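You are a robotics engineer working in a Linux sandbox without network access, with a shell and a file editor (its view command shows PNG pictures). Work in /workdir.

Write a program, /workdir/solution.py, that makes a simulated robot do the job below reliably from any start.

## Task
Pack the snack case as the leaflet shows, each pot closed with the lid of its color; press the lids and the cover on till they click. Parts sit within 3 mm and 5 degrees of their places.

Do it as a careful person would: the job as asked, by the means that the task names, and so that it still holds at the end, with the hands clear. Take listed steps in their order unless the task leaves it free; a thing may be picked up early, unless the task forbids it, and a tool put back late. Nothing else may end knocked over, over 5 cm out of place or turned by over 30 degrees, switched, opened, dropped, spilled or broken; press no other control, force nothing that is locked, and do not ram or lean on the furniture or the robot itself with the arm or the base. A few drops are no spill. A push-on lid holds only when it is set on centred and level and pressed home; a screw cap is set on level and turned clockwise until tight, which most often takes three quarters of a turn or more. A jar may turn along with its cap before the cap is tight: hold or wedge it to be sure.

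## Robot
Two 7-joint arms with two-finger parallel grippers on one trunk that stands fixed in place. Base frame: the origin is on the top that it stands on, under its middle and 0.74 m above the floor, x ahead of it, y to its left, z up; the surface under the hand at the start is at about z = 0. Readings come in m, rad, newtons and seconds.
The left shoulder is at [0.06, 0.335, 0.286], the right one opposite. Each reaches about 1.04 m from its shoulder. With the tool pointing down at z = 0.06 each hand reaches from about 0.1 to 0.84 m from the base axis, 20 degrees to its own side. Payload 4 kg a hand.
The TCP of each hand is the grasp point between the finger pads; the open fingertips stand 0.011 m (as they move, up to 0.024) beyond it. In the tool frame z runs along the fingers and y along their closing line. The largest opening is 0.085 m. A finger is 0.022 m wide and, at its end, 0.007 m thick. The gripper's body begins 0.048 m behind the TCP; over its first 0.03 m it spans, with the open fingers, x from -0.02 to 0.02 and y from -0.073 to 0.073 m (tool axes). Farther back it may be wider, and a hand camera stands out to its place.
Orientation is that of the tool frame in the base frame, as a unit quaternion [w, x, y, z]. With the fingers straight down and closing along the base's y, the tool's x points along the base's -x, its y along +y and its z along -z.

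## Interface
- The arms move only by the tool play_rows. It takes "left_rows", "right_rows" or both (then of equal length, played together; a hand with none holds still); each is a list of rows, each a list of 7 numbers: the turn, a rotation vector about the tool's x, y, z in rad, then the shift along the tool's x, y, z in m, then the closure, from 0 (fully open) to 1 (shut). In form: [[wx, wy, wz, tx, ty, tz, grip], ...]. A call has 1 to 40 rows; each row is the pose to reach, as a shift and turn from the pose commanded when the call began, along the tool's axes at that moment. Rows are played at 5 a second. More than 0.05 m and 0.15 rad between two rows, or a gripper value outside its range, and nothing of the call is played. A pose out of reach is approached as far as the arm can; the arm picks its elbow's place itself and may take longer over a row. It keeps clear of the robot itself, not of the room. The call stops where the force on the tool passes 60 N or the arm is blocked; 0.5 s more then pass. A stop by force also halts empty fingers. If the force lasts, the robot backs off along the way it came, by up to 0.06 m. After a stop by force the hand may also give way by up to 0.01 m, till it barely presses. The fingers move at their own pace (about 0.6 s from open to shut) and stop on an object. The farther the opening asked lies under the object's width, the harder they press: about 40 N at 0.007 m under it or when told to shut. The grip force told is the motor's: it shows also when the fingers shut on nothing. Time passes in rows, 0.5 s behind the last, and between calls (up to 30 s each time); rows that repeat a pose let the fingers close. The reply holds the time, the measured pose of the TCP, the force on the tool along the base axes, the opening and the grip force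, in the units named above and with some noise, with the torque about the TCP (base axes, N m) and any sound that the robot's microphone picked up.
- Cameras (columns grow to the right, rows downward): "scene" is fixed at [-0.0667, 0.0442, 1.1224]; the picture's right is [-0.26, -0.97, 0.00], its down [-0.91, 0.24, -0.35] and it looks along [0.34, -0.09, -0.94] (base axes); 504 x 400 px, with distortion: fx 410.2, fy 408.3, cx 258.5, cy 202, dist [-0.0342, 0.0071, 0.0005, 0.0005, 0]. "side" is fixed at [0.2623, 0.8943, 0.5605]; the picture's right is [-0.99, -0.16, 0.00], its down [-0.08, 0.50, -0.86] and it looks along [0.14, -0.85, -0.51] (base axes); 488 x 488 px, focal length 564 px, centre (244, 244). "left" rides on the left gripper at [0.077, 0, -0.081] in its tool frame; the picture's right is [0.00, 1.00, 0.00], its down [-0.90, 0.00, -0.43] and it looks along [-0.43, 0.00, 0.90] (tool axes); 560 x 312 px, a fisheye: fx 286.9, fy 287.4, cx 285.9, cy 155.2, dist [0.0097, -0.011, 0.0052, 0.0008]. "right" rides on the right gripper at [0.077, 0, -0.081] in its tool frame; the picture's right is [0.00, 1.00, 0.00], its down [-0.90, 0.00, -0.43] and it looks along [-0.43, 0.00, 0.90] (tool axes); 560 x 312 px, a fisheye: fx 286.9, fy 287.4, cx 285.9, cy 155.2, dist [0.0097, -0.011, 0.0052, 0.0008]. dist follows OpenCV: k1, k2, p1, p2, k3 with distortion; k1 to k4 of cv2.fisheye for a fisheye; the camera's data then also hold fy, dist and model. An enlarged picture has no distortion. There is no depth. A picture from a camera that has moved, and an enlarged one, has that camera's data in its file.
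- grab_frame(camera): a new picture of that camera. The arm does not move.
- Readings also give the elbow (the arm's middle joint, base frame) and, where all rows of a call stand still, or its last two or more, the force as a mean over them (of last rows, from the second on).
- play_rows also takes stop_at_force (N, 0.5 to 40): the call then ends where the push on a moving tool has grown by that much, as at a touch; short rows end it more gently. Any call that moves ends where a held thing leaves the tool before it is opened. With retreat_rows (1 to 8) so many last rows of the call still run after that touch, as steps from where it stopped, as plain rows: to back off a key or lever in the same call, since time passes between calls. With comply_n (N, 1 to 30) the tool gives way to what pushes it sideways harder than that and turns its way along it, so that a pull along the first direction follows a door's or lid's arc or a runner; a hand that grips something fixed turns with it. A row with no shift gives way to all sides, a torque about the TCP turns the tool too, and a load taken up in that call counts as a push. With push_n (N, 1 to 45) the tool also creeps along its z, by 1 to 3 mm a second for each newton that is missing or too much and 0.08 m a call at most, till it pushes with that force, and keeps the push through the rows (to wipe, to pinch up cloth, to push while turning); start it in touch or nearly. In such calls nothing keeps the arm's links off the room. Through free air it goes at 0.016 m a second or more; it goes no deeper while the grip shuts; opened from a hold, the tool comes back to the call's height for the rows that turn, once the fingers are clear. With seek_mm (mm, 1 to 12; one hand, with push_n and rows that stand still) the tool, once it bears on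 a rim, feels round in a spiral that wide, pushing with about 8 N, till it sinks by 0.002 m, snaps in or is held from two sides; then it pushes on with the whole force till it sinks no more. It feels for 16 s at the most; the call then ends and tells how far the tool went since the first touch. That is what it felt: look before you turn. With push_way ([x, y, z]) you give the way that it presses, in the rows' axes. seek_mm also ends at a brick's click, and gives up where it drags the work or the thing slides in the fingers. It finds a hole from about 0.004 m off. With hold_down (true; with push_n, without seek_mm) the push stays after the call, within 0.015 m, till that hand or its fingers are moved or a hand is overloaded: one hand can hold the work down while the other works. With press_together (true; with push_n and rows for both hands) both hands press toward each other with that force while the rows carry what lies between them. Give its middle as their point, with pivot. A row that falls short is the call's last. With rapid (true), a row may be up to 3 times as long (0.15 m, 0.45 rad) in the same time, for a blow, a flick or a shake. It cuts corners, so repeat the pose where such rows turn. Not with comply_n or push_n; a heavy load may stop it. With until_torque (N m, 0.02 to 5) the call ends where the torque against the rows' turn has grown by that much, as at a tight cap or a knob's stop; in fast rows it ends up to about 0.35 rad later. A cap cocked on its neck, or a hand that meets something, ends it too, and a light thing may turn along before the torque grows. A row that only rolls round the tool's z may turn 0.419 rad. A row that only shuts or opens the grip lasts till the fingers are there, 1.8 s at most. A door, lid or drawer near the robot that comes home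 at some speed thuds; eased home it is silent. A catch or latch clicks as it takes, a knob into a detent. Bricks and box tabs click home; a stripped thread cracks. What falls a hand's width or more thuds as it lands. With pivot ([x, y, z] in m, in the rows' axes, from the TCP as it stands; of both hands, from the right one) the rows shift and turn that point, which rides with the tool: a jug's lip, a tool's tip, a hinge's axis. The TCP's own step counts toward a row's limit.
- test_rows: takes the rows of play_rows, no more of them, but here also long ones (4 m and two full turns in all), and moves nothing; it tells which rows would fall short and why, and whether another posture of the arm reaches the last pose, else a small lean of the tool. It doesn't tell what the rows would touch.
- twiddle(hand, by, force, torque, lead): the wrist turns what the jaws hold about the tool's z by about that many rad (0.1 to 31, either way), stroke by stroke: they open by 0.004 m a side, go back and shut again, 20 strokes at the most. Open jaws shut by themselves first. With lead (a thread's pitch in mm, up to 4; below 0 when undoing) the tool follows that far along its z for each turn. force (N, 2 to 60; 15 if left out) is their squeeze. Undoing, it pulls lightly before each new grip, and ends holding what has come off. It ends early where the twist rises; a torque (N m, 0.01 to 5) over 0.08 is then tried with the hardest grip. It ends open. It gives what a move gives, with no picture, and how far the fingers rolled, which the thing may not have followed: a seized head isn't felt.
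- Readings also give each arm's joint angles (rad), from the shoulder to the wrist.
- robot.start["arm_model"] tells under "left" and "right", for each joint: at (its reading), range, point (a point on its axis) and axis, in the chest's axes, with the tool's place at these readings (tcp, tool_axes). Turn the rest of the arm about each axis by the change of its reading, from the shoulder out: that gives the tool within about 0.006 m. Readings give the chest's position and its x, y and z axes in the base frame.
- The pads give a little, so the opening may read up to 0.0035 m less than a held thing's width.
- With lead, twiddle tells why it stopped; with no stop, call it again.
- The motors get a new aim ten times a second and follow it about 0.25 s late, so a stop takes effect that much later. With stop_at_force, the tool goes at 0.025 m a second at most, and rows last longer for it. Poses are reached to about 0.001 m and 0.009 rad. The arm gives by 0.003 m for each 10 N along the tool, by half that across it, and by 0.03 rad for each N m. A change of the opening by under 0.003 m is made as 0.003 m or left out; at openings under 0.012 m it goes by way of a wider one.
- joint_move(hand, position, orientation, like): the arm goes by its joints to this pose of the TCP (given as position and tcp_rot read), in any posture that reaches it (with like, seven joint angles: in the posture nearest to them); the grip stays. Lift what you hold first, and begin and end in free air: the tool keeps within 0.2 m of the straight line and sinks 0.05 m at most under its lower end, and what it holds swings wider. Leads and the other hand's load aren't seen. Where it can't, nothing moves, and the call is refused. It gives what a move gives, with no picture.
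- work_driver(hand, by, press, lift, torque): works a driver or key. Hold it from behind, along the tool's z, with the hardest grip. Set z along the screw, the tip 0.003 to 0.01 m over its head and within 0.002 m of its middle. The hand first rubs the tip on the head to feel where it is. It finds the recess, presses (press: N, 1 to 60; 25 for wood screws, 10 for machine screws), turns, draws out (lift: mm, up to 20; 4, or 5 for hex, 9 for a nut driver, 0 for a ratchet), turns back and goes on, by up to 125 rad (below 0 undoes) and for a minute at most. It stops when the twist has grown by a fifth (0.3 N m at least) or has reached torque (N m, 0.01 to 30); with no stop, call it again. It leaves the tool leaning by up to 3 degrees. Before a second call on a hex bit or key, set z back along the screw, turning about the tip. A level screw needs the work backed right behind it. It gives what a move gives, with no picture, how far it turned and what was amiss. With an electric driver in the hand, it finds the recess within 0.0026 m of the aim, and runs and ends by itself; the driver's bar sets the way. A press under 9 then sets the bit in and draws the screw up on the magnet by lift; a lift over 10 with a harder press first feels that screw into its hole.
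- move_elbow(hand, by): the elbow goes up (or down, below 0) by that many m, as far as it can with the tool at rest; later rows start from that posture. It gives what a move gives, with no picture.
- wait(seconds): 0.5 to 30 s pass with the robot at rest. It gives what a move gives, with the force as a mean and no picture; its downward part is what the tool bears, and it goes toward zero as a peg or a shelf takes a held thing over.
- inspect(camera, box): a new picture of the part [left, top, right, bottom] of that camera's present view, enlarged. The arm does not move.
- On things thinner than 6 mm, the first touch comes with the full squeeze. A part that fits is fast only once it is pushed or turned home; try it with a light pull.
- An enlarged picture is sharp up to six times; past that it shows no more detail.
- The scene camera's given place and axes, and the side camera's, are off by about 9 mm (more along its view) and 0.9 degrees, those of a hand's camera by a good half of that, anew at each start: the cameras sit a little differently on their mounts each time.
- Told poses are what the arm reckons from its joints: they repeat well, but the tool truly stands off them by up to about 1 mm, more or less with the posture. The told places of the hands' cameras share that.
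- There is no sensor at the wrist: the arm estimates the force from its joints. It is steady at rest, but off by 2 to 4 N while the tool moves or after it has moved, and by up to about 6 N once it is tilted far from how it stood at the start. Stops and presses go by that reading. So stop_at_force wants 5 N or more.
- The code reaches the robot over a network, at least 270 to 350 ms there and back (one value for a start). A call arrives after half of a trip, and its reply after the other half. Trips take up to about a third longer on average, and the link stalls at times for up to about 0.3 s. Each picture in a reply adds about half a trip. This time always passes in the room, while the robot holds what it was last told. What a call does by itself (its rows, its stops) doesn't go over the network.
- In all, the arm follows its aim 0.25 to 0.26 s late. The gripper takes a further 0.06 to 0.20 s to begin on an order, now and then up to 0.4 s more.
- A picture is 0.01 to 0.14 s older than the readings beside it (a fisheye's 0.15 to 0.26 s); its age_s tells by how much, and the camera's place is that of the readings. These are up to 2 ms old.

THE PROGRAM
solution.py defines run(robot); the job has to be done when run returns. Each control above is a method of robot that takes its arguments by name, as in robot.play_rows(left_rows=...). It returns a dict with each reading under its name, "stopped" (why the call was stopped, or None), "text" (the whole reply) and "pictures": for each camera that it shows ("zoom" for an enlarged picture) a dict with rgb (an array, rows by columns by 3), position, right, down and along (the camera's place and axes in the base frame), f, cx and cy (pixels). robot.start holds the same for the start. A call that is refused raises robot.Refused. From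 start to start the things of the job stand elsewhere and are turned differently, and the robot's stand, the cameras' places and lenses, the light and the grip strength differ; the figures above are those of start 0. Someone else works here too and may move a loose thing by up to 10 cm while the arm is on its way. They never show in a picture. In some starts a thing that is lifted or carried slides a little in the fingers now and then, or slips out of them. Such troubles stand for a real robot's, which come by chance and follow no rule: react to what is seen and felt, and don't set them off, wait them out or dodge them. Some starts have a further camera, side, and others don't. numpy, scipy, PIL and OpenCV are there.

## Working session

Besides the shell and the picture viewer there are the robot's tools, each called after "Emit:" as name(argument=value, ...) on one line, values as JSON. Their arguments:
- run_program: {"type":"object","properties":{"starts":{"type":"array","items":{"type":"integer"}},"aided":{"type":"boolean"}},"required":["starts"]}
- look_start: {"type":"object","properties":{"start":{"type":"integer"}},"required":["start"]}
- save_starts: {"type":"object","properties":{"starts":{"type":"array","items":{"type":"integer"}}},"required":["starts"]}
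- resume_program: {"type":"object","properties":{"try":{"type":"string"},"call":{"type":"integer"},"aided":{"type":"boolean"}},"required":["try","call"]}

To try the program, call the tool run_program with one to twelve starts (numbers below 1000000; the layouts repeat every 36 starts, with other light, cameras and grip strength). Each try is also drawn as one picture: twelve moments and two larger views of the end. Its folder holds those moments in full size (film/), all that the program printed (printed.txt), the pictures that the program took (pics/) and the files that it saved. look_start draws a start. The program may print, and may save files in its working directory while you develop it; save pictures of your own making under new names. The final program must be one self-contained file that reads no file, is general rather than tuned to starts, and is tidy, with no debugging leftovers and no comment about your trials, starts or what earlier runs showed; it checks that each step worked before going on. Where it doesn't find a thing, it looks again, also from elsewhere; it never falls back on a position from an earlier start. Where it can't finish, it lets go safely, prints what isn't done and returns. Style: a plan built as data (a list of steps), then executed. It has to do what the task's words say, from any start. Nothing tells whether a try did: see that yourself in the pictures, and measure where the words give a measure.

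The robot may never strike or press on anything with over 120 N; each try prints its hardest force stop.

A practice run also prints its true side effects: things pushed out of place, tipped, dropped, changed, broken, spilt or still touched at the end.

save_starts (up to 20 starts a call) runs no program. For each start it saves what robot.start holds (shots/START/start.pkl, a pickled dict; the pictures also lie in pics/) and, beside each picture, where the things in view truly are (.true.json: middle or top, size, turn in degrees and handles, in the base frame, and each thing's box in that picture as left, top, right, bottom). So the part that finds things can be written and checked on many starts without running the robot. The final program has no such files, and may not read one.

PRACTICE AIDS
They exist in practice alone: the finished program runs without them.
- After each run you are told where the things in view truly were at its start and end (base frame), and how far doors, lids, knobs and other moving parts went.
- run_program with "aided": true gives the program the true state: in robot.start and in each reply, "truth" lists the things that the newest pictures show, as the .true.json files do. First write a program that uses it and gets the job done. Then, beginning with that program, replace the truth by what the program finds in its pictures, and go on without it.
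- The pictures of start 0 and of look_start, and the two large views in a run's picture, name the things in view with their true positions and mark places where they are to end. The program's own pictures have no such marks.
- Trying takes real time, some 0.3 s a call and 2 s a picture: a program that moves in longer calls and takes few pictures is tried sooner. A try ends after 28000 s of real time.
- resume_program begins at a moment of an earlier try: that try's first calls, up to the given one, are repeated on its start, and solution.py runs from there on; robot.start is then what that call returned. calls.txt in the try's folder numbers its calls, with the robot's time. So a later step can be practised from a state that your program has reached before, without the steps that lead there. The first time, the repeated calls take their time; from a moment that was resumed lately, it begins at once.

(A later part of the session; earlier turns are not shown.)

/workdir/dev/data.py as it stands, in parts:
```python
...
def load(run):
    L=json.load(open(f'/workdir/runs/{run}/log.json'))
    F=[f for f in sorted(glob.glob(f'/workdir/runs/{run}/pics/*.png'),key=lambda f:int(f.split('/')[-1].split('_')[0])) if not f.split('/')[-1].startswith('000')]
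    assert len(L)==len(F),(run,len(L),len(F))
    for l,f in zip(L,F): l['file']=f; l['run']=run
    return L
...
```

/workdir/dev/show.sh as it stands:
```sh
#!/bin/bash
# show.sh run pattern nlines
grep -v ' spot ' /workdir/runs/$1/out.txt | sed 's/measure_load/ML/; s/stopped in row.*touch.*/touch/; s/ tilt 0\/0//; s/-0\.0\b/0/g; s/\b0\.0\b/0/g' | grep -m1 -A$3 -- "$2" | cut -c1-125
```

```bash
cd /workdir && ls runs/019_start1 runs/019_start1/film | head -40; dev/show.sh 019_start1 '' 200 | cut -c1-220 | head -150
```

```text
runs/019_start1:
calls.txt
film
film.png
fits.pkl
out.txt
pics
printed.txt
rec.pkl
solution.py

runs/019_start1/film:
00_0s.png
01_34s.png
02_72s.png
03_106s.png
04_133s.png
05_192s.png
06_241s.png
07_344s.png
08_427s.png
09_528s.png
10_731s.png
11_774s.png
[48] 85s == long divider
  [50] approach right [-1.57  0.17] [ 4.  0. 44.] 
  [51] measure e(-0.6,0.7,0,-0.1) di59/54
  [53] measure e(-1.2,0.7,0,-0.1) di55/30
  [59] aim_camera True left [ 0.46 -0.04  0.26] [-2.62 -0.4 ] 
  [61] ML  stray 1.0 85.6 e(-1.4,0.4,-0.3,0.1) ca57/90 di60/24 ca30/178 di76/98 di75/98
  [64] ML  stray 0.4 57.3 e(-0.8,0,1.0,0.1) ca61/80 di62/24 ca39/205 di83/88 di83/88
   [65] touch
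  [67] ML R stray 3.7 0.6 !!e(0,3.8,-0.1,0) ca61/62 di60/24 ca33/177 di51/59 di53/58
  [71] ML  stray 3.9 57.5 e(0.2,1.0,1.3,0) ca57/82 di60/25 ca41/205 di62/87 di62/86
  [74] ML  stray 0.7 56.1 e(-0.5,0.8,1.0,0.1) ca61/80 di61/24 ca40/204 di83/87 di83/87
   [75] touch
  [77] ML R stray 3.3 0.6 !!e(0,4.4,0,0) ca61/62 di60/24 ca32/176 di50/59 di51/56
  [81] ML  stray 3.4 57.6 e(-0.1,0.4,0.4,0) tilt 1/1 ca59/82 di61/25 ca41/205 di62/87 di62/87
  [84] ML  stray 1.2 56.2 e(0.1,0.7,1.0,0.5) ca60/80 di60/24 ca40/204 di83/86 di83/86
  [87] ML  stray 0.5 56.1 e(0.1,0.6,0.9,0) ca59/80 di59/24 ca40/204 di83/87 di83/87
   [88] touch
  [90] ML R stray 2.1 0.8 !!e(-1.0,3.2,-0.3,0) ca61/62 di60/24 ca33/176 di52/57 di51/57
  [94] ML  stray 2.2 57.9 e(-0.1,0.7,1.2,0) ca60/81 di62/25 ca40/203 di63/88 di63/88
  [97] ML  stray 0.2 56.7 e(-1.1,0.7,1.1,0) ca60/80 di61/24 ca41/203 di82/87 di82/87
   [98] touch
  [100] ML R stray 3.6 0.7 !!e(-0.8,4.7,-0.2,0) ca61/62 di60/24 ca33/175 di50/57 di51/58
long divider: it does not settle in its seat
[101] 173s !! regroup ca61/62 di60/24 ca33/175 di50/57 di51/58
  [106] aim_camera True left [ 0.46 -0.04  0.25] [-2.62 -0.41] 
  [108] ML  stray 3.4 89.1 e(-0.8,0.7,-0.3,0) ca57/96 di60/25 ca30/177 di71/99 di71/99
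  [111] ML  stray 0.6 57.8 e(-0.7,0.9,1.4,0.1) ca55/81 di60/25 ca40/203 di83/87 di83/87
   [112] touch
  [114] ML R stray 2.2 0.6 !!e(0,3.2,-0.2,0) ca60/62 di59/24 ca33/175 di51/57 di48/60
  [118] ML  stray 1.8 58.0 e(-0.3,1.1,0.9,0) tilt 1/1 ca60/80 di62/25 ca40/203 di63/87 di63/87
  [121] ML  stray 0.4 56.1 e(-0.2,0.9,0.8,0.1) ca60/80 di59/24 ca41/203 di83/86 di83/86
   [122] touch
  [124] ML R stray 3.2 0.7 !!e(0.1,4.3,-0.3,-0.1) ca60/62 di60/24 ca33/175 di50/57 di51/56
  [128] ML  stray 3.8 57.5 e(-0.7,-0.7,1.2,0) ca59/82 di61/25 ca40/201 di63/88 di63/88
  [131] ML  stray 0.2 57.1 e(-0.1,0,0.8,0) tilt 1/1 ca59/80 di60/24 ca40/201 di82/86 di82/87
   [132] touch
  [134] ML R stray 2.6 0.8 e(-0.9,1.7,-0.1,0) ca61/62 di59/24 ca33/174 di51/57 di50/57
  [138] ML  stray 2.2 58.0 e(-0.3,-0.3,1.4,0) tilt 0/1 ca62/81 di62/25 ca40/200 di63/88 di63/88
  [141] ML  stray 0.1 55.8 e(0,0,0.6,0) ca60/80 di61/24 ca39/200 di82/85 di82/85
   [142] touch
  [144] ML R stray 2.3 1.0 e(-0.2,2.4,-0.2,0) ca61/62 di59/24 ca33/173 di50/56 di50/54
long divider: it does not settle in its seat
[145] 226s !! regroup ca61/62 di59/24 ca33/173 di50/56 di50/54
  [150] aim_camera True left [ 0.46 -0.04  0.25] [-2.62 -0.41] 
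  [152] ML  stray 1.2 89.8 e(-0.4,-0.3,-0.4,-0.1) tilt 1/1 ca58/91 di61/25 ca30/169 di59/99 di59/99
  [155] ML  stray 0.5 57.2 e(-0.6,0,0.9,0) ca56/81 di60/24 ca40/205 di82/88 di82/88
   [156] touch
  [158] ML R stray 1.7 0.9 e(-0.1,1.8,-0.3,-0.1) ca61/62 di60/24 ca33/177 di53/57 di52/57
  [161] check stray 1.7 0.9 e(0.1,1.8,-0.3,-0.1) ca59/137 di66/55
[161] 245s == first short divider
  [165] approach left [1.57 0.17] [-24.   0.  44.] 
  [166] measure e(-0.4,0.6,0,-0.3) di82/62
  [168] measure e(-0.4,0.6,0,-0.3) di70/48
  [174] aim_camera True right [ 0.39 -0.17  0.25] [ 1.84 -0.4 ] 
  [176] ML  stray 0.8 92.3 !!e(0,1.2,2.4,0.3) tilt 1/0 ca48/272 di90/30 ca51/147 di64/108 di64/108
  [179] ML  stray 3.2 56.6 e(-0.1,-0.6,1.9,0.6) tilt 1/1 ca43/223 di94/32 ca49/184 di70/101 di70/101
  [182] ML  stray 0.6 55.6 e(-0.2,0,2.5,0.2) ca46/223 di97/30 ca50/185 di70/102 di70/103
   [183] touch
  [185] ML R stray 4.1 1.8 !!e(-4.8,-0.4,1.6,0.1) ca48/132 di87/30 ca50/139 di46/80 di50/77
  [189] ML  stray 4.4 57.1 e(0,-0.6,2.5,0) tilt 1/0 ca40/245 di93/32 ca48/182 di73/102 di73/102
  [192] ML  stray 0.6 56.4 e(-0.3,-1.1,2.3,0.6) ca39/226 di90/30 ca49/185 di69/103 di70/103
   [193] touch
  [195] ML R stray 1.4 2.1 e(0.3,-0.9,1.8,0.1) ca45/131 di87/30 ca50/140 di45/80 di46/80
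  [199] ML  stray 0.7 56.8 e(-0.1,0.4,1.8,0.1) ca43/226 di92/30 ca49/185 di72/104 di72/104
   [200] touch
  [202] ML R stray 1.2 1.9 e(0.3,-0.7,1.5,0) ca45/131 di88/30 ca50/140 di45/80 di45/80
  [205] check stray 1.4 1.9 e(0.3,0.4,1.5,0.7) ca44/321 di80/62
[205] 311s == second short divider
  [209] approach left [1.57 0.17] [-24.   0.  44.] 
second short divider: the second short divider is not where it was
[210] 320s !! regroup di7/62
  [212] aim_camera True left [ 0.26 -0.36  0.22] [1.57 0.35] 
  [215] approach left [1.57 0.17] [-24.   0.  44.] 
  [216] measure e(0.4,-0.3,0,-0.4) di79/62
  [218] measure e(0.5,-0.3,0,-0.3) di70/48
  [222] aim_camera False right [ 0.25 -0.68  0.25] [ 1.57 -0.  ] 
  [224] aim_camera True right [ 0.4  -0.29  0.3 ] [ 1.83 -0.4 ] 
  [226] ML  stray 1.6 89.0 e(-0.1,0.4,-1.0,0.7) tilt 3/3 ca41/395 di76/30 ca42/254 di59/124 di59/124
  [229] ML  stray 1.2 58.4 e(-1.1,0.6,-0.5,0.8) tilt 1/1 ca38/367 di84/33 ca39/191 di51/115 di51/115
  [232] ML  stray 0.6 56.0 e(-1.1,0.8,0,0.8) tilt 0/1 ca36/373 di84/32 ca40/186 di54/113 di54/113
   [233] touch
  [235] ML R stray 0.6 0.4 e(0,-0.1,-1.2,-0.2) ca45/222 di82/32 ca35/126 di35/98 di35/98
  [238] check stray 0.7 0.4 e(0,-0.2,-0.2,-0.2) ca44/455 di76/62
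[238] 360s == blue pot
  [242] approach right [-2.09  0.  ] [-0. -0. 34.] 
  [243] measure e(0.1,0.1,0,0) po39/96
  [245] measure e(0,0.7,0,0) po45/105
   [247] stopped in row 4 (right hand): the held thing left the tool; the commanded pose is now the measured 
blue pot: it has slipped out
[247] 385s !! regroup po45/105
  [250] aim_camera True right [0.3  0.26 0.22] [-2.1   0.35] 
  [253] approach right [-2.1 -0. ] [-0. -0. 34.] 
  [254] measure e(-0.2,0.5,0,0) po40/96
  [256] measure e(-0.2,0.5,0,0) po43/104
  [261] ML  stray 2.7 65.9 e(0.3,-1.0,-1.1,0) tilt 0/1 ca47/217 po33/89 po39/90
  [264] ML R stray 1.2 0 e(0.2,-1.2,0,0) tilt 0/1 ca41/150 po35/91
  [267] check stray 1.5 0 e(0.2,0.1,0,0) ca48/251 po40/96
[267] 416s == yellow pot
  [271] approach left [ 1.31 -0.  ] [ 0.  0. 34.] 
  [272] measure e(0.3,0.5,0,0) po48/96
  [274] measure e(0.2,1.7,0,0) po50/105
  [279] ML  stray 0.8 68.4 e(-1.6,-1.3,0.4,0) ca45/324 po41/95 po42/95
  [282] ML R stray 2.4 0 e(0.2,-1.5,0,0) ca34/220 po38/95
  [286] ML R stray 0.1 0 e(1.1,-1.6,0,0) ca36/247 po38/95
  [289] check stray 1.7 0 e(-0.4,-0.5,0,0) ca45/337 po46/96
[289] 461s == red pot
  [293] approach right [ 3.14 -0.  ] [-0.  0. 34.] 
  [294] measure e(0.8,1.0,0,0) po27/96
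  [296] measure e(0.2,1.0,0,0) po38/104
  [301] ML  stray 3.3 64.3 !!e(-1.8,-1.4,-2.7,0) ca25/172 po30/94 po41/92
  [304] ML R stray 1.8 0 e(-0.9,-0.3,0,0) ca22/49 ca22/51 po33/91
   [307] touch
  [308] ML R stray 0.8 0 e(-0.9,-0.7,0,0) ca22/53 ca22/53 po33/91
  [311] check stray 0.9 0 e(-0.4,-1.7,0,0) ca35/288 po40/96
[311] 502s == blue lid
  [315] approach left [3.14 0.  ] [-0.  0. 23.] 
  [316] measure e(-0.8,0.7,-0.5,0) li32/96
  [318] measure e(-1.4,0.5,-0.5,0) li32/88
  [323] ML  stray 0.5 61.9 e(0.8,-1.1,0.4,0) ca34/362 po34/61 li22/85 li27/84
  [325] ML  stray 1.0 11.4 e(-0.4,-0.2,-0.1,0) ca33/304 po0/0 li25/84 li24/84
  [327] ML  stray 0.3 12.0 e(0.1,-0.6,0.5,0) ca31/304 po53/6 li22/84 li22/84
   [328] touch
  [329] ML R stray 0.6 2.0 e(0,-0.9,0.5,0) ca31/277 po54/7 li25/84 li24/84
  [332] check stray 0.7 3.0 e(-0.3,-0.6,1.5,0) ca35/459 li31/96
   [337] heard: snap
  [340] check e(-0.6,-0.7,0.9,0) ca35/457 li33/96
[340] 550s == yellow lid
  [344] approach right [-0.26 -0.  ] [ 0. -0. 23.] 
  [345] measure e(-0.4,0.4,-0.5,0) li31/96
  [347] measure e(-0.8,-0.4,-0.5,0) li38/87
  [352] ML  stray 0.7 60.4 e(0.1,-0.6,0.9,0) tilt 1/1 ca49/309 po42/60 li27/84 li28/84
  [354] ML  stray 0.3 12.1 e(0,0,0.6,0) ca44/284 po66/6 li26/84 li26/84
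   [355] touch
  [356] ML R stray 1.0 2.2 e(-0.5,-0.4,0.7,0) ca40/261 po60/6 li22/84 li23/84
  [359] check stray 1.8 3.1 e(-0.5,0.4,1.6,0) ca46/376 li32/96
   [363] heard: snap
  [366] check e(0,0.4,1.0,0) ca47/379 li34/96
[366] 600s == red lid
  [368] approach right [2.1 0. ] [-0.  0. 23.] 
  [369] measure e(0.7,0.4,-0.5,0) li38/96
  [371] measure e(0.8,0.1,-0.5,0) li39/87
  [376] ML  stray 1.6 59.8 e(0.2,-1.2,0.3,0) ca27/220 po36/60 li23/84 li23/84
  [378] ML  stray 0.3 11.9 e(0.4,-1.6,0.4,0) ca25/151 po20/20 li23/83 li23/83
   [379] touch
  [380] ML R stray 0.2 1.9 e(-0.2,-0.7,0.4,0) ca23/119 ca24/117 po66/14 li28/83 li28/83
  [383] check stray 0.2 2.2 e(-0.3,-0.5,0.7,0) ca34/336 li41/96
   [389] heard: snap
  [392] check e(0,-0.3,0.3,0) ca39/339 li42/96
[392] 640s == oat bite pack
  [394] approach right [-2.27  0.  ] [ 0. -0. 37.] 
```

View /workdir/runs/019_start1/film.png

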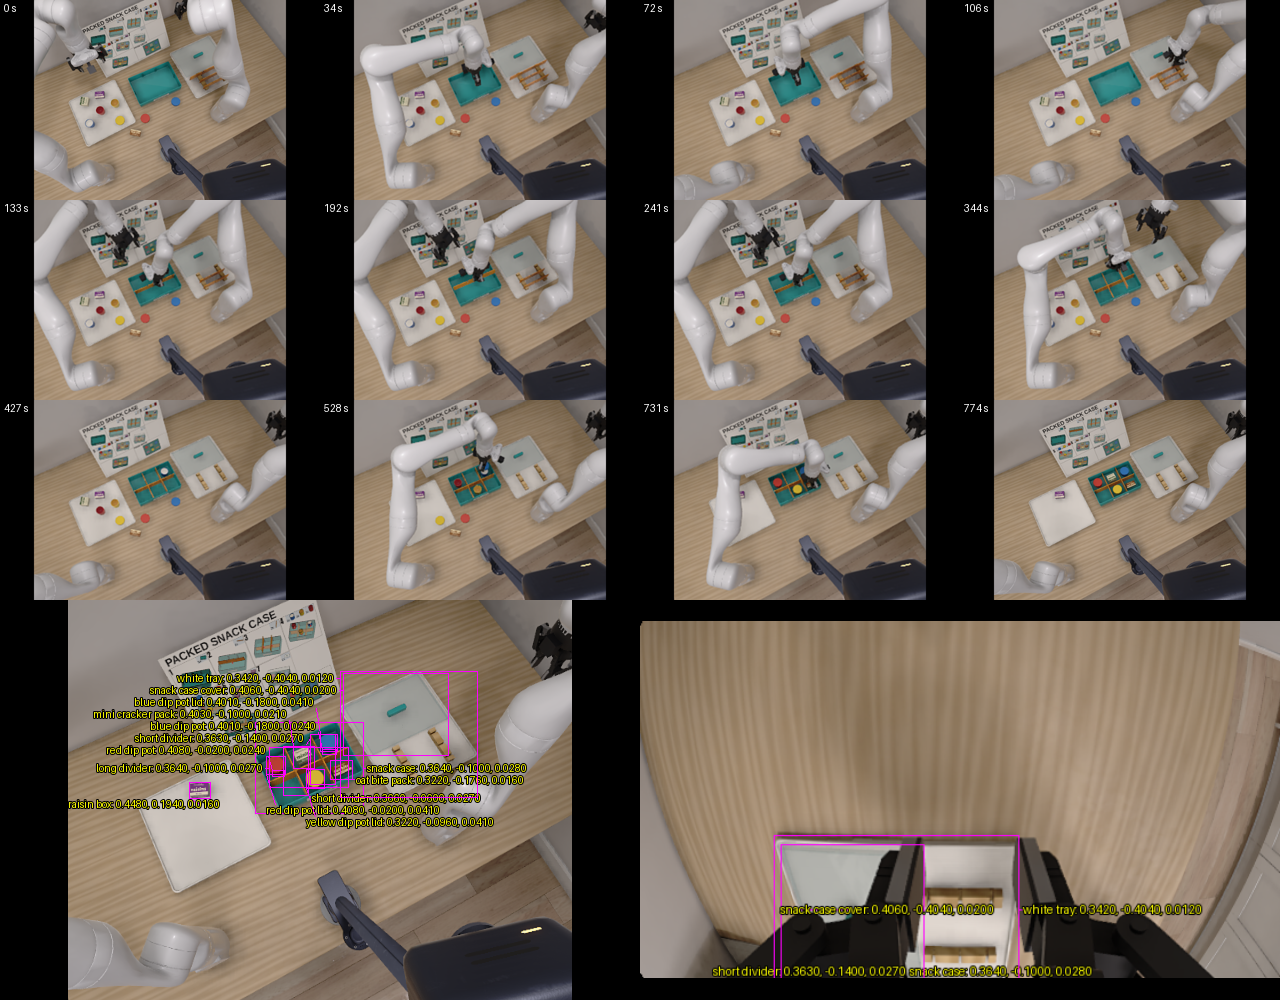

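```bash
cd /workdir && cat runs/019_start1/printed.txt | tail -5; cat runs/019_start1/calls.txt | sed -n 60,70p; cat dev/mont.py; ls runs/019_start1/pics | sed -n 20,36p; python3 - <<'E'
import pickle
L=pickle.load(open('runs/019_start1/rec.pkl','rb'))
for i in (65,66,328,336,337):
    n,k,r=L[i]; print(i,n,{a:b for a,b in k.items() if 'rows' not in a}); print(r['text'][:900]); print(list(r.keys()))
print(L[66][2]['truth'][:3])
E
```

```text
Stopped: the cracker pack would not go into its place.
 real 1079
60 123.6 s grab_frame
61 124.1 s grab_frame
62 126.5 s play_rows
63 126.8 s grab_frame
64 127.3 s grab_frame
65 132.6 s play_rows
66 132.9 s grab_frame
67 133.3 s grab_frame
68 134.9 s play_rows
69 136.2 s play_rows
70 136.4 s grab_frame
import sys,cv2,numpy as np
def mont(ims,cols,out,size=None):
    if size: ims=[cv2.resize(i,size,interpolation=cv2.INTER_AREA if i.shape[1]>size[0] else cv2.INTER_CUBIC) for i in ims]
    h=max(i.shape[0] for i in ims);w=max(i.shape[1] for i in ims)
    rows=(len(ims)+cols-1)//cols
    M=np.zeros((rows*h,cols*w,3),np.uint8)
    for k,i in enumerate(ims):
        if i.ndim==2:i=cv2.cvtColor(i,cv2.COLOR_GRAY2BGR)
        M[k//cols*h:k//cols*h+i.shape[0],k%cols*w:k%cols*w+i.shape[1]]=i
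    cv2.imwrite(out,M)
if __name__=='__main__':
    cols=int(sys.argv[1]); sc=float(sys.argv[2]); ims=[]
    for f in sys.argv[3:]:
        i=cv2.imread(f); i=cv2.resize(i,None,fx=sc,fy=sc,interpolation=cv2.INTER_CUBIC if sc>1 else cv2.INTER_AREA)
        cv2.putText(i,f.split('/')[-1][:-4],(4,14),0,0.45,(0,0,255),1); ims.append(i)
    mont(ims,cols,'/workdir/dev/view/m.png')
024_left.png
027_left.json
027_left.png
034_right.json
034_right.png
038_right.json
038_right.png
041_right.json
041_right.png
045_right.json
045_right.png
048_right.json
048_right.png
052_right.json
052_right.png
056_right.json
056_right.png
65 play_rows {'stop_at_force': 6}
t: 132.6
left_position: [0.4602, -0.0434, 0.2556]
left_tcp_rot: [0.053, 0.946, 0.254, -0.194]
left_wrist_force: [0.4, 2.2, 1.0]
left_torque: [-0.31, -0.02, 0.18]
left_grip_width: 0.0852
left_gripper_force: 0.0
left_joint angles: [0.206, 0.895, -0.908, 0.983, 0.264, 1.569, -1.435]
left_elbow: [0.3799, 0.2708, 0.553]
right_position: [0.3618, -0.1036, 0.0532]
right_tcp_rot: [-0.061, 0.718, 0.69, 0.065]
right_wrist_force: [-1.4, -1.2, -0.1]
right_torque: [0.12, -0.26, -0.11]
right_grip_width: 0.0027
right_gripper_force: 32.3
right_joint angles: [0.105, 0.632, -0.571, 2.166, 0.529, 0.363, 0.476]
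right_elbow: [0.305, -0.3109, 0.6268]
right joints allow a turn about the tool's z of: [5.236, -3.316]
chest position: [-0.0002, 0.0001, 0.2858]
chest axes: [[1.0, 0.0, 0.0], [0.0, 1.0, 0.0], [0.0, 0.0, 1.0]]
stopped in row 20 (right hand): the force on the tool changed by as much as was asked; the co
['stopped', 'text', 't', 'left_position', 'left_tcp_rot', 'left_wrist_force', 'left_torque', 'left_grip_width', 'left_gripper_force', 'left_joint angles', 'left_elbow', 'right_position', 'right_tcp_rot', 'right_wrist_force', 'right_torque', 'right_grip_width', 'right_gripper_force', 'right_joint angles', 'right_elbow', "right joints allow a turn about the tool's z of", 'chest position', 'chest axes', 'stopped in row 20 (right hand)', 'truth', 'pictures']
66 grab_frame {'camera': 'right'}
taken
['stopped', 'text', 'taken', 'truth', 'pictures']
328 play_rows {'stop_at_force': 6}
t: 535.7
left_position: [0.4014, -0.1794, 0.0577]
left_tcp_rot: [0.0, -0.364, 0.931, 0.001]
left_wrist_force: [0.9, 2.6, 0.0]
left_torque: [-0.38, 0.09, 0.07]
left_grip_width: 0.0488
left_gripper_force: 25.0
left_joint angles: [0.597, 1.166, -0.972, 1.127, 0.92, 1.271, 0.901]
left_elbow: [0.383, 0.1199, 0.4561]
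right_position: [0.2504, -0.68, 0.2505]
right_tcp_rot: [0.0, 0.708, -0.706, 0.001]
right_wrist_force: [-1.5, 0.1, -1.2]
right_torque: [-0.12, -0.24, -0.07]
right_grip_width: 0.0464
right_gripper_force: 0.1
right_joint angles: [-1.524, 0.33, -0.595, 1.716, 0.199, 1.155, -0.696]
right_elbow: [0.06, -0.463, 0.6852]
left joints allow a turn about the tool's z of: [2.269, -4.887]
chest position: [-0.0002, 0.0001, 0.2858]
chest axes: [[1.0, 0.0, 0.0], [0.0, 1.0, 0.0], [0.0, 0.0, 1.0]]
stopped in row 4 (left hand): the force on the tool changed by as much as was asked; the commanded pose
['stopped', 'text', 't', 'left_position', 'left_tcp_rot', 'left_wrist_force', 'left_torque', 'left_grip_width', 'left_gripper_force', 'left_joint angles', 'left_elbow', 'right_position', 'right_tcp_rot', 'right_wrist_force', 'right_torque', 'right_grip_width', 'right_gripper_force', 'right_joint angles', 'right_elbow', "left joints allow a turn about the tool's z of", 'chest position', 'chest axes', 'stopped in row 4 (left hand)', 'truth', 'pictures']
336 play_rows {'push_n': 15, 'push_way': [0.0007285405771076868, -0.0018633826299116012, 0.999997998514898]}
t: 545.6
left_position: [0.4024, -0.1811, 0.0709]
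left_tcp_rot: [0.002, -0.364, 0.931, -0.002]
left_wrist_force: [-1.3, 3.7, 14.3]
left_mean force: [-1.08, 3.4, 11.32]
left_torque: [-0.24, -0.07, -0.03]
left_grip_width: 0.0
left_gripper_force: 26.7
left_joint angles: [0.599, 1.145, -0.97, 1.119, 0.904, 1.281, 0.909]
left_elbow: [0.379, 0.122, 0.4639]
right_position: [0.2504, -0.68, 0.2506]
right_tcp_rot: [0.0, 0.708, -0.706, 0.001]
right_wrist_force: [-1.4, 0.1, -1.2]
right_mean force: [-1.42, 0.14, -1.24]
right_torque: [-0.13, -0.23, -0.05]
right_grip_width: 0.0464
right_gripper_force: 0.1
right_joint angles: [-1.524, 0.33, -0.595, 1.716, 0.199, 1.155, -0.696]
right_elbow: [0.06, -0.463, 0.6852]
left joints allow a turn about the tool's z of: [2.269, -4.887]
chest position: [-0.0002, 0.0001, 0.2858]
chest axes: [[1.0, 0.0, 0.0002], [0.0, 1.0, -0.0001], [-0.0002, 0.0001, 1.0]]
['stopped', 'text', 't', 'left_position', 'left_tcp_rot', 'left_wrist_force', 'left_mean force', 'left_torque', 'left_grip_width', 'left_gripper_force', 'left_joint angles', 'left_elbow', 'right_position', 'right_tcp_rot', 'right_wrist_force', 'right_mean force', 'right_torque', 'right_grip_width', 'right_gripper_force', 'right_joint angles', 'right_elbow', "left joints allow a turn about the tool's z of", 'chest position', 'chest axes', 'truth', 'pictures']
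337 play_rows {'push_n': 25, 'push_way': [0.002269668206131617, 0.005183810100423854, 0.9999839882313502]}
t: 547.4
left_position: [0.402, -0.1821, 0.0697]
left_tcp_rot: [0.004, -0.365, 0.931, -0.002]
left_wrist_force: [-2.8, 6.9, 24.7]
left_mean force: [-2.69, 6.29, 22.4]
left_torque: [-0.09, -0.11, -0.02]
left_grip_width: 0.0
left_gripper_force: 27.3
left_joint angles: [0.604, 1.147, -0.967, 1.117, 0.906, 1.281, 0.908]
left_elbow: [0.378, 0.12, 0.4639]
right_position: [0.2504, -0.68, 0.2507]
right_tcp_rot: [0.0, 0.708, -0.706, 0.001]
right_wrist_force: [-1.4, 0.2, -1.1]
right_mean force: [-1.41, 0.14, -1.21]
right_torque: [-0.15, -0.22, -0.07]
right_grip_width: 0.0464
right_gripper_force: 0.1
right_joint angles: [-1.524, 0.33, -0.595, 1.716, 0.199, 1.155, -0.696]
right_elbow: [0.06, -0.463, 0.6852]
left joints allow a turn about the tool's z of: [2.269, -4.887]
chest position: [-0.0003, 0.0001, 0.2858]
chest axes: [[1.0, 0.0, 0.0003], [0.0, 1.0, -0.0001], [-0.0003, 0.0001, 1.0]]
heard: snap
['stopped', 'text', 't', 'left_position', 'left_tcp_rot', 'left_wrist_force', 'left_mean force', 'left_torque', 'left_grip_width', 'left_gripper_force', 'left_joint angles', 'left_elbow', 'right_position', 'right_tcp_rot', 'right_wrist_force', 'right_mean force', 'right_torque', 'right_grip_width', 'right_gripper_force', 'right_joint angles', 'right_elbow', "left joints allow a turn about the tool's z of", 'chest position', 'chest axes', 'heard', 'truth', 'pictures']
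[{'name': 'snack case', 'centre': [0.362, -0.099, 0.028], 'size': [0.246, 0.166, 0.056], 'yaw': -92.0, 'tilt': 0, 'foot_top_z': [0.0, 0.056]}, {'name': 'long divider', 'centre': [0.362, -0.1, 0.027], 'size': [0.238, 0.003, 0.042], 'yaw': -92.0, 'tilt': 0, 'foot_top_z': [0.006, 0.048]}, {'name': 'short divider', 'centre': [0.258, -0.404, 0.03], 'size': [0.158, 0.003, 0.042], 'yaw': -90.0, 'tilt': 0, 'foot_top_z': [0.009, 0.051]}]
```

```bash
cd /workdir && python3 - <<'E'
import pickle,glob,collections
c=collections.Counter()
for f in glob.glob('shots/*/start.pkl'):
    s=pickle.load(open(f,'rb'))
    for h in('left','right'):
        p=s['pictures'][h]; c[(p['rgb'].shape,round(p['f'],-1),round(p['cx'],-1),round(p['cy'],-1),p.get('model'))]+=1
print(c)
E
grep -n -i -A12 "cover" dev/aid2.py | sed -n 1,5p >/dev/null; sed -n 60,128p dev/aid2.py | cut -c1-200; for r in 016_start3 016_start4 016_start6 016_start7 016_start9 016_start12; do grep -i -A7 "cover" runs/$r/printed.txt runs/$r/out.txt 2>/dev/null| cut -c1-170 | head -8; done
```

```text
Counter({((312, 560, 3), 290.0, 290.0, 160.0, 'fisheye'): 72})
        s.W[th]=b[0]; return False
    def step(s,st):
        th=st.thing; sty=STYLES[th.kind]; w=grip_width(th); print(th.name)
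        skip=(th,) if st.support is CASE else (th,st.support)
        for attempt in range(3):
            seat=s.W[st.support]@upright(st.seat,st.turn)
            for n,g in enumerate(grasps(th,s.W[th],equal_seats(th,seat),s.solids(*skip))[:30]):
                a=s.arms[g.hand]; s.park(s.arms['left' if g.hand=='right' else 'right'])
                take=s.W[th]@inverse(g.grip); hover=shifted(take,UP*HOVER); a.opening=w+2*sty.gap
                path=a.route(hover,s.all(),[take])
                if path: break
                print('  rejected',g.hand,np.round(tool_angles(take),2),round(g.cost,2))
            else: raise Setback('no grasp')
            print('  grasp',g.hand,np.round(tool_angles(take),2),round(g.cost,2),'tcp in thing',np.round(1000*inverse(g.grip)[:3,3],1))
            a.follow(path); s.show(a,'hover',hover)
            T=s.pic(a,'hover '+th.name,apply(s.W[th],[[0,0,th.size[2]]])[0],th.size[0]*0.6+0.012)
            now=s.rep(th,T,s.W[th],'at hover')
            if distance(now,s.W[th])<0.003: break
            print('  !! MOVED'); s.W[th]=now
        a.glide(take,0.01,stop_at_force=8); s.show(a,'down',take)
        T=s.pic(a,'down '+th.name); now=s.rep(th,T,s.W[th],'at down')
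        if distance(now,s.W[th])>0.003 or a.reply['stopped']:
            print('  !! MOVED late'); s.W[th]=now; a.glide(hover); return False
        a.set_opening(max(0,w-(0.0055 if th is CRACKERS else sty.squeeze))); s.show(a,'closed',take)
        grip=inverse(a.tool)@s.W[th]; a.load=th; a.grip=grip; start=s.W.pop(th)
        a.glide(shifted(a.tool,UP*(CARRY_HEIGHT-start[2,3]))); s.show(a,'lifted')
        T=s.pic(a,'lifted '+th.name); now=s.rep(th,T,a.tool@grip,'lifted')
        if abs(a.width-w)>0.004 or np.linalg.norm(now[:3,3]-(a.tool@grip)[:3,3])>0.025:
            print('  !! LOST at lift'); return s.lost(a,th,now)
        put=g.seat@inverse(g.grip); over=shifted(put,UP*(CARRY_HEIGHT-g.seat[2,3]))
        try: a.travel(over,s.all())
        except Setback as e:
            print('  !!',e,a.read('joint angles'),np.round(a.tool[:3,3],3),np.round(tool_angles(a.tool),2),np.round(over[:3,3],3),np.round(tool_angles(over),2))
            if 'no clear' in str(e): raise RuntimeError('stuck')
        s.show(a,'over',over)
        T=s.pic(a,'held '+th.name,apply(a.tool@grip,[[0,0,th.size[2]/2]])[0],0.045); now=s.rep(th,T,a.tool@grip,'held')
        if abs(a.width-w)>0.004 or np.linalg.norm(now[:3,3]-(a.tool@grip)[:3,3])>0.025:
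            print('  !! LOST in carry'); return s.lost(a,th,now)
        sup=s.rep(st.support,T,s.W[st.support],'support')
        d=(now[:3,3]-(a.tool@grip)[:3,3])-(sup[:3,3]-s.W[st.support][:3,3]); s.W[st.support]=sup
        if np.linalg.norm(d)>0.0015: print('  correcting',np.round(1000*d,1)); put=shifted(put,-d); a.glide(shifted(over,-d*[1,1,0]))
        a.glide(shifted(put,-UP*(0.003 if th.kind=='divider' else -0.001 if st.clicks else 0.0)),0.005,stop_at_force=6); s.show(a,'touch',put)
        def press(goal):
            for force in (15,25,35,45):
                a.play([a.aim]*5,push_n=force,push_way=(a.tool[:3,:3].T@-UP).tolist()); s.show(a,f'push {force}',goal)
                if 'snap' in a.reply['text']: break
            a.glide(shifted(a.aim,UP*0.04)); s.show(a,'eased',goal)
        a.load=None; a.set_opening(w+2*RELEASE_GAP+(0.012 if th.kind in('divider','cover') else 0)); s.show(a,'opened',put)
        if st.clicks:
            tool=tool_pose((0,0,0),tool_angles(a.tool)[0]); tool[:3,3]=(sup@upright(st.seat))[:3,3]+UP*(th.size[2]+0.001+tip_reach(0))
            a.glide(shifted(a.tool,UP*0.025)); a.set_opening(0); a.glide(shifted(tool,UP*0.01)); a.glide(tool,0.005); s.show(a,'on top',tool); press(tool)
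            a.opening=0.05
        a.glide(shifted(put,UP*HOVER))
        T=s.pic(a,'done '+th.name,apply(g.seat,[[0,0,th.size[2]]])[0],0.04); s.W[th]=s.rep(th,T,sup@upright(st.seat,st.turn),'done'); s.W[CASE]=s.rep(CASE,T,s.W[CASE],'case')
        return True
def run(robot):
    j=Aid(robot); t=time.time(); import sys; old=sys.stdout; sys.stdout=open('out.txt','w')
    try:
        j.survey()
        for st in PLAN:
            if st.support not in j.W: continue
            for k in range(4):
                try:
                    if j.step(st): break
                except Setback as e:
                    print('!! SETBACK',e); break
        for a in j.arms.values(): j.park(a)
    except Exception as e: print('!! ERROR',repr(e))
    json.dump(j.log,open('log.json','w')); sys.stdout.close(); sys.stdout=old; print('real',time.time()-t)
runs/016_start3/out.txt:cover
runs/016_start3/out.txt-  grasp right [-1.52 -0.  ] 0.09 tcp in thing [-0.   0.  38.4]
runs/016_start3/out.txt-  536 hover err [-0.2  0.4  0.3] [ 1.  4. -1.] F[-0.5, -1.7, -1.8] w0.0323 g0.1 
runs/016_start3/out.txt-     at hover TRUE-exp [1. 0. 0.] yaw 0.0 tilt 0 [0.005, 0.035]
runs/016_start3/out.txt-  541 down err [0.  0.7 0.6] [ 1.  4. -4.] F[0.6, 1.5, 1.0] w0.0319 g0.1 
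runs/016_start3/out.txt-     at down TRUE-exp [1. 0. 0.] yaw 0.0 tilt 0 [0.005, 0.035]
runs/016_start3/out.txt-  542 closed err [0.3 0.5 1. ] [ 1.  4. -1.] F[0.9, 1.4, 1.1] w0.016 g29.1 
runs/016_start3/out.txt-  544 lifted  F[-0.5, 0.5, -2.5] w0.016 g29.7 
runs/016_start4/out.txt:cover
runs/016_start4/out.txt-  grasp right [-1.61 -0.  ] 0.09 tcp in thing [-0.   0.  38.4]
runs/016_start4/out.txt-  471 hover err [ 1.7 -0.1  0.2] [ 1. -4.  1.] F[-1.3, -1.1, 1.5] w0.0324 g0.0 
runs/016_start4/out.txt-     at hover TRUE-exp [0. 0. 0.] yaw 0.0 tilt 0 [0.005, 0.035]
runs/016_start4/out.txt-  475 down err [-0.4 -0.1  0.5] [-1.  4.  1.] F[-1.3, -1.5, 1.2] w0.0324 g0.0 
runs/016_start4/out.txt-     at down TRUE-exp [0. 0. 0.] yaw 0.0 tilt 0 [0.005, 0.035]
runs/016_start4/out.txt-  477 closed err [-0.3 -0.3  0.9] [-4.  1.  1.] F[-2.0, -1.5, 1.7] w0.016 g29.0 
runs/016_start4/out.txt-  479 lifted  F[-0.8, -1.7, -0.7] w0.016 g29.0 
runs/016_start6/out.txt:cover
runs/016_start6/out.txt-  grasp right [-1.54 -0.  ] 0.09 tcp in thing [-0.   0.  38.4]
runs/016_start6/out.txt-  550 hover err [-0.8  0.7  0.2] [4. 1. 5.] F[-1.1, 1.1, 2.9] w0.0317 g0.1 
runs/016_start6/out.txt-     at hover TRUE-exp [-1.  0.  0.] yaw 0.0 tilt 0 [0.005, 0.035]
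runs/016_start6/out.txt-  555 down err [-0.4  0.3 -0. ] [-3. -0.  2.] F[-1.2, 0.8, 0.6] w0.0317 g0.1 
runs/016_start6/out.txt-     at down TRUE-exp [-1.  0.  0.] yaw 0.0 tilt 0 [0.005, 0.035]
runs/016_start6/out.txt-  557 closed err [-0.8  0.5  0.1] [-4. -1.  2.] F[-1.9, 0.5, -0.4] w0.0158 g29.8 
runs/016_start6/out.txt-  558 lifted  F[-1.3, -0.5, -2.6] w0.0158 g30.0 
runs/016_start7/out.txt:cover
runs/016_start7/out.txt-  grasp right [-1.5 -0. ] 0.08 tcp in thing [-0.   0.  38.4]
runs/016_start7/out.txt-  535 hover err [ 0.6 -0.1  0.4] [-1. -4.  2.] F[0.0, -2.2, -0.6] w0.0315 g0.0 
runs/016_start7/out.txt-     at hover TRUE-exp [0. 0. 0.] yaw 0.0 tilt 0 [0.005, 0.035]
runs/016_start7/out.txt-  540 down err [0.1 0.2 0.1] [-1. -4.  2.] F[0.1, -0.6, -0.6] w0.0315 g0.0 
runs/016_start7/out.txt-     at down TRUE-exp [0. 0. 0.] yaw 0.0 tilt 0 [0.005, 0.035]
runs/016_start7/out.txt-  542 closed err [0.1 0.1 0.4] [-1. -4.  2.] F[0.1, -1.4, 0.0] w0.016 g25.4 
runs/016_start7/out.txt-  544 lifted  F[1.1, 0.2, -2.1] w0.016 g25.3 
runs/016_start9/out.txt:cover
runs/016_start9/out.txt-  grasp right [-1.52 -0.  ] 0.06 tcp in thing [-0.   0.  38.4]
runs/016_start9/out.txt-  448 hover err [-0.3 -0.3 -1.2] [ 1. -1. -4.] F[0.0, 0.0, 0.4] w0.032 g0.1 
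runs/016_start9/out.txt-     at hover TRUE-exp [0. 0. 0.] yaw 0.0 tilt 0 [0.005, 0.035]
runs/016_start9/out.txt-  452 down err [-0.7 -0.4 -0.6] [ 0. -0.  1.] F[-0.2, -0.2, 0.8] w0.032 g0.1 
runs/016_start9/out.txt-     at down TRUE-exp [0. 0. 0.] yaw 0.0 tilt 0 [0.005, 0.035]
runs/016_start9/out.txt-  454 closed err [-0.4 -0.3 -0.2] [ 1. -1.  4.] F[-0.1, -0.6, 1.0] w0.0161 g21.4 
runs/016_start9/out.txt-  456 lifted  F[-1.0, 0.7, -3.3] w0.0161 g21.5 
runs/016_start12/out.txt:cover
runs/016_start12/out.txt-  grasp right [-1.54 -0.  ] 0.09 tcp in thing [-0.   0.  38.4]
runs/016_start12/out.txt-  522 hover err [-0.2  0.2 -0.3] [-1.  1. -1.] F[-1.6, 1.2, 0.2] w0.0315 g0.0 
runs/016_start12/out.txt-     at hover TRUE-exp [0. 0. 0.] yaw 0.0 tilt 0 [0.005, 0.035]
runs/016_start12/out.txt-  526 down err [ 0.5  0.1 -0.5] [-1.  1. -1.] F[-3.0, -1.0, -0.4] w0.0315 g0.0 
runs/016_start12/out.txt-     at down TRUE-exp [0. 0. 0.] yaw 0.0 tilt 0 [0.005, 0.035]
runs/016_start12/out.txt-  528 closed err [ 0.7 -0.1 -0. ] [-3. -0. -1.] F[-2.9, 0.3, -0.9] w0.016 g27.8 
runs/016_start12/out.txt-  530 lifted  F[-2.8, 0.6, -4.1] w0.016 g27.6 
```

```bash
cd /workdir && for r in 016_start3 016_start4 016_start6 016_start7 016_start9 016_start12 016_start1 016_start13; do echo $r; sed -n '/^cover/,$p' runs/$r/out.txt | grep -E "held|touch|push|done|!!" | cut -c1-130 | sed 's/TRUE-exp//'; done
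```

```text
016_start3
     held  [ 0.2 -0.8  0.2] yaw -0.1 tilt 0 [0.07, 0.102]
  552 touch err [-0.1  0.1  2.3] [ 1. -1. -0.] F[0.2, -0.5, 1.0] w0.016 g29.2 stopped in row 5 (right hand): the force on the tool
  560 push 15 err [ 0.5  0.7 -0.1] [ 1. -1.  0.] F[-1.9, -0.3, 15.5] w0.0 g25.4 
  562 push 25 err [ 0.2  0.5 -1. ] [ 1. -1.  0.] F[-4.3, -3.3, 23.7] w0.0 g25.1 heard: snap
     done  [0. 0. 0.] yaw 0.0 tilt 0 [0.048, 0.078]
016_start4
     held  [-0.4 -0.3 -0.3] yaw 0.4 tilt 0 [0.071, 0.102]
  486 touch err [0.6 0.1 2.2] [-1.  1. -1.] F[-1.9, -1.1, 0.5] w0.016 g29.0 stopped in row 5 (right hand): the force on the tool c
  495 push 15 err [ 0.3 -0.1 -0.2] [-1. -1.  0.] F[-4.0, -3.6, 13.9] w0.0 g25.0 
  496 push 25 err [ 0.  -0.2 -1.1] [-1. -1.  0.] F[-6.4, -5.0, 26.7] w0.0 g24.3 heard: snap
     done  [0. 0. 0.] yaw 0.0 tilt 0 [0.048, 0.078]
016_start6
     held  [-0.7 -0.3  0.7] yaw -0.2 tilt 0 [0.071, 0.102]
  566 touch err [0.  0.2 1.8] [-0. -3. -2.] F[0.6, -0.2, 0.1] w0.0158 g30.0 stopped in row 5 (right hand): the force on the tool c
  575 push 15 err [ 0.1  0.5 -0.3] [-0. -3. -1.] F[-2.4, -1.9, 15.0] w0.0 g28.8 
  577 push 25 err [ 0.1  0.6 -0.5] [-0. -3. -1.] F[-4.2, -4.1, 25.4] w0.0 g28.8 
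  578 push 35 err [-0.5  0.1 -1.5] [ 1. -4. -1.] F[-8.4, -7.6, 34.8] w0.0 g29.2 heard: snap
     done  [0. 0. 0.] yaw 0.0 tilt 0 [0.048, 0.078]
016_start7
     held  [ 0.  -0.   0.3] yaw -0.1 tilt 1 [0.07, 0.103]
  552 touch err [ 0.  -0.2  2.2] [-4. -1.  2.] F[-0.4, -1.3, 0.7] w0.016 g25.6 
  560 push 15 err [-0.1  0.6  0.2] [ 3.  0. -0.] F[-2.1, -3.1, 15.4] w0.0 g22.3 
  562 push 25 err [0.  0.7 0.1] [ 3.  0. -0.] F[-4.1, -4.6, 24.6] w0.0 g22.0 
  564 push 35 err [ 0.   0.8 -0. ] [ 1. -1. -3.] F[-5.9, -6.2, 33.7] w0.0 g21.7 
  566 push 45 err [-0.4  0.5 -1.2] [ 3.  0. -3.] F[-9.6, -9.5, 46.5] w0.0 g21.4 heard: snap
     done  [0. 0. 0.] yaw 0.0 tilt 0 [0.048, 0.078]
016_start9
     held  [ 0.5 -0.3 -0.2] yaw -0.1 tilt 0 [0.072, 0.103]
  464 touch err [-0.2 -0.6  1.5] [ 4.  4. -1.] F[0.7, 0.2, 1.2] w0.0161 g21.1 
  472 push 15 err [ 0.  -0.1  0.2] [-1. -1.  1.] F[-1.8, -1.9, 14.5] w0.0 g20.2 
  474 push 25 err [-0.5 -0.4 -0.9] [ 0. -0. -0.] F[-3.8, -4.7, 24.8] w0.0 g20.0 heard: snap
     done  [0. 0. 0.] yaw 0.0 tilt 0 [0.048, 0.078]
016_start12
     held  [0.2 0.1 0. ] yaw -0.1 tilt 0 [0.071, 0.103]
  537 touch err [0.3 0.2 1.4] [-1. -1.  1.] F[-1.0, -1.1, 0.2] w0.016 g27.8 
  546 push 15 err [ 0.8  0.7 -0.2] [-0. -6. -0.] F[-1.5, -2.3, 14.5] w0.0 g26.0 
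  548 push 25 err [ 0.6  0.3 -1. ] [-2. -7.  3.] F[-4.1, -3.9, 25.3] w0.0 g25.5 heard: snap
     done  [0. 0. 0.] yaw 0.0 tilt 0 [0.048, 0.078]
016_start1
    !! held  [-0.3 -0.6  0.1] yaw 0.3 tilt 9 [0.056, 0.127]
  532 touch err [ 0.8  2.5 30.6] [  1. -24.   1.] F[-3.1, 0.6, 4.8] w0.0168 g32.8 stopped in row 2 (right hand): the force on the 
  542 push 15 err [ 0.5  2.1 20.2] [  1. -16.   8.] F[-4.1, -1.5, 15.7] w0.0 g0.6 stops so far: 1, the hardest at 69 N
  544 push 25 err [ 0.6  2.3 20. ] [ -0. -14.   8.] F[-5.8, -3.3, 24.9] w0.0 g0.7 stops so far: 1, the hardest at 69 N
  545 push 35 err [ 0.5  2.5 19.8] [  1. -16.  11.] F[-7.4, -4.3, 36.8] w0.0 g0.6 stops so far: 1, the hardest at 69 N
  547 push 45 err [ 0.4  2.8 19.4] [  1. -16.  14.] F[-8.7, -5.5, 45.0] w0.0003 g0.6 stops so far: 1, the hardest at 69 N
    !! done  [-9.  2. 20.] yaw 1.0 tilt 15 [0.045, 0.121]
016_start13
     held  [ 0.7 -0.2 -0.1] yaw -0.4 tilt 0 [0.071, 0.102]
  539 touch err [-0.2  0.6  2.1] [-1.  1. -0.] F[-1.4, 1.0, 0.3] w0.0158 g36.9 
  547 push 15 err [ 0.   0.  -0.2] [ 0. -3.  0.] F[-0.4, -0.9, 15.3] w0.0 g34.3 
  549 push 25 err [-0.1 -0.1 -1.1] [-1. -4.  0.] F[-4.3, -4.5, 24.1] w0.0 g34.0 heard: snap
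     done  [0. 0. 0.] yaw 0.0 tilt 0 [0.048, 0.078]
```

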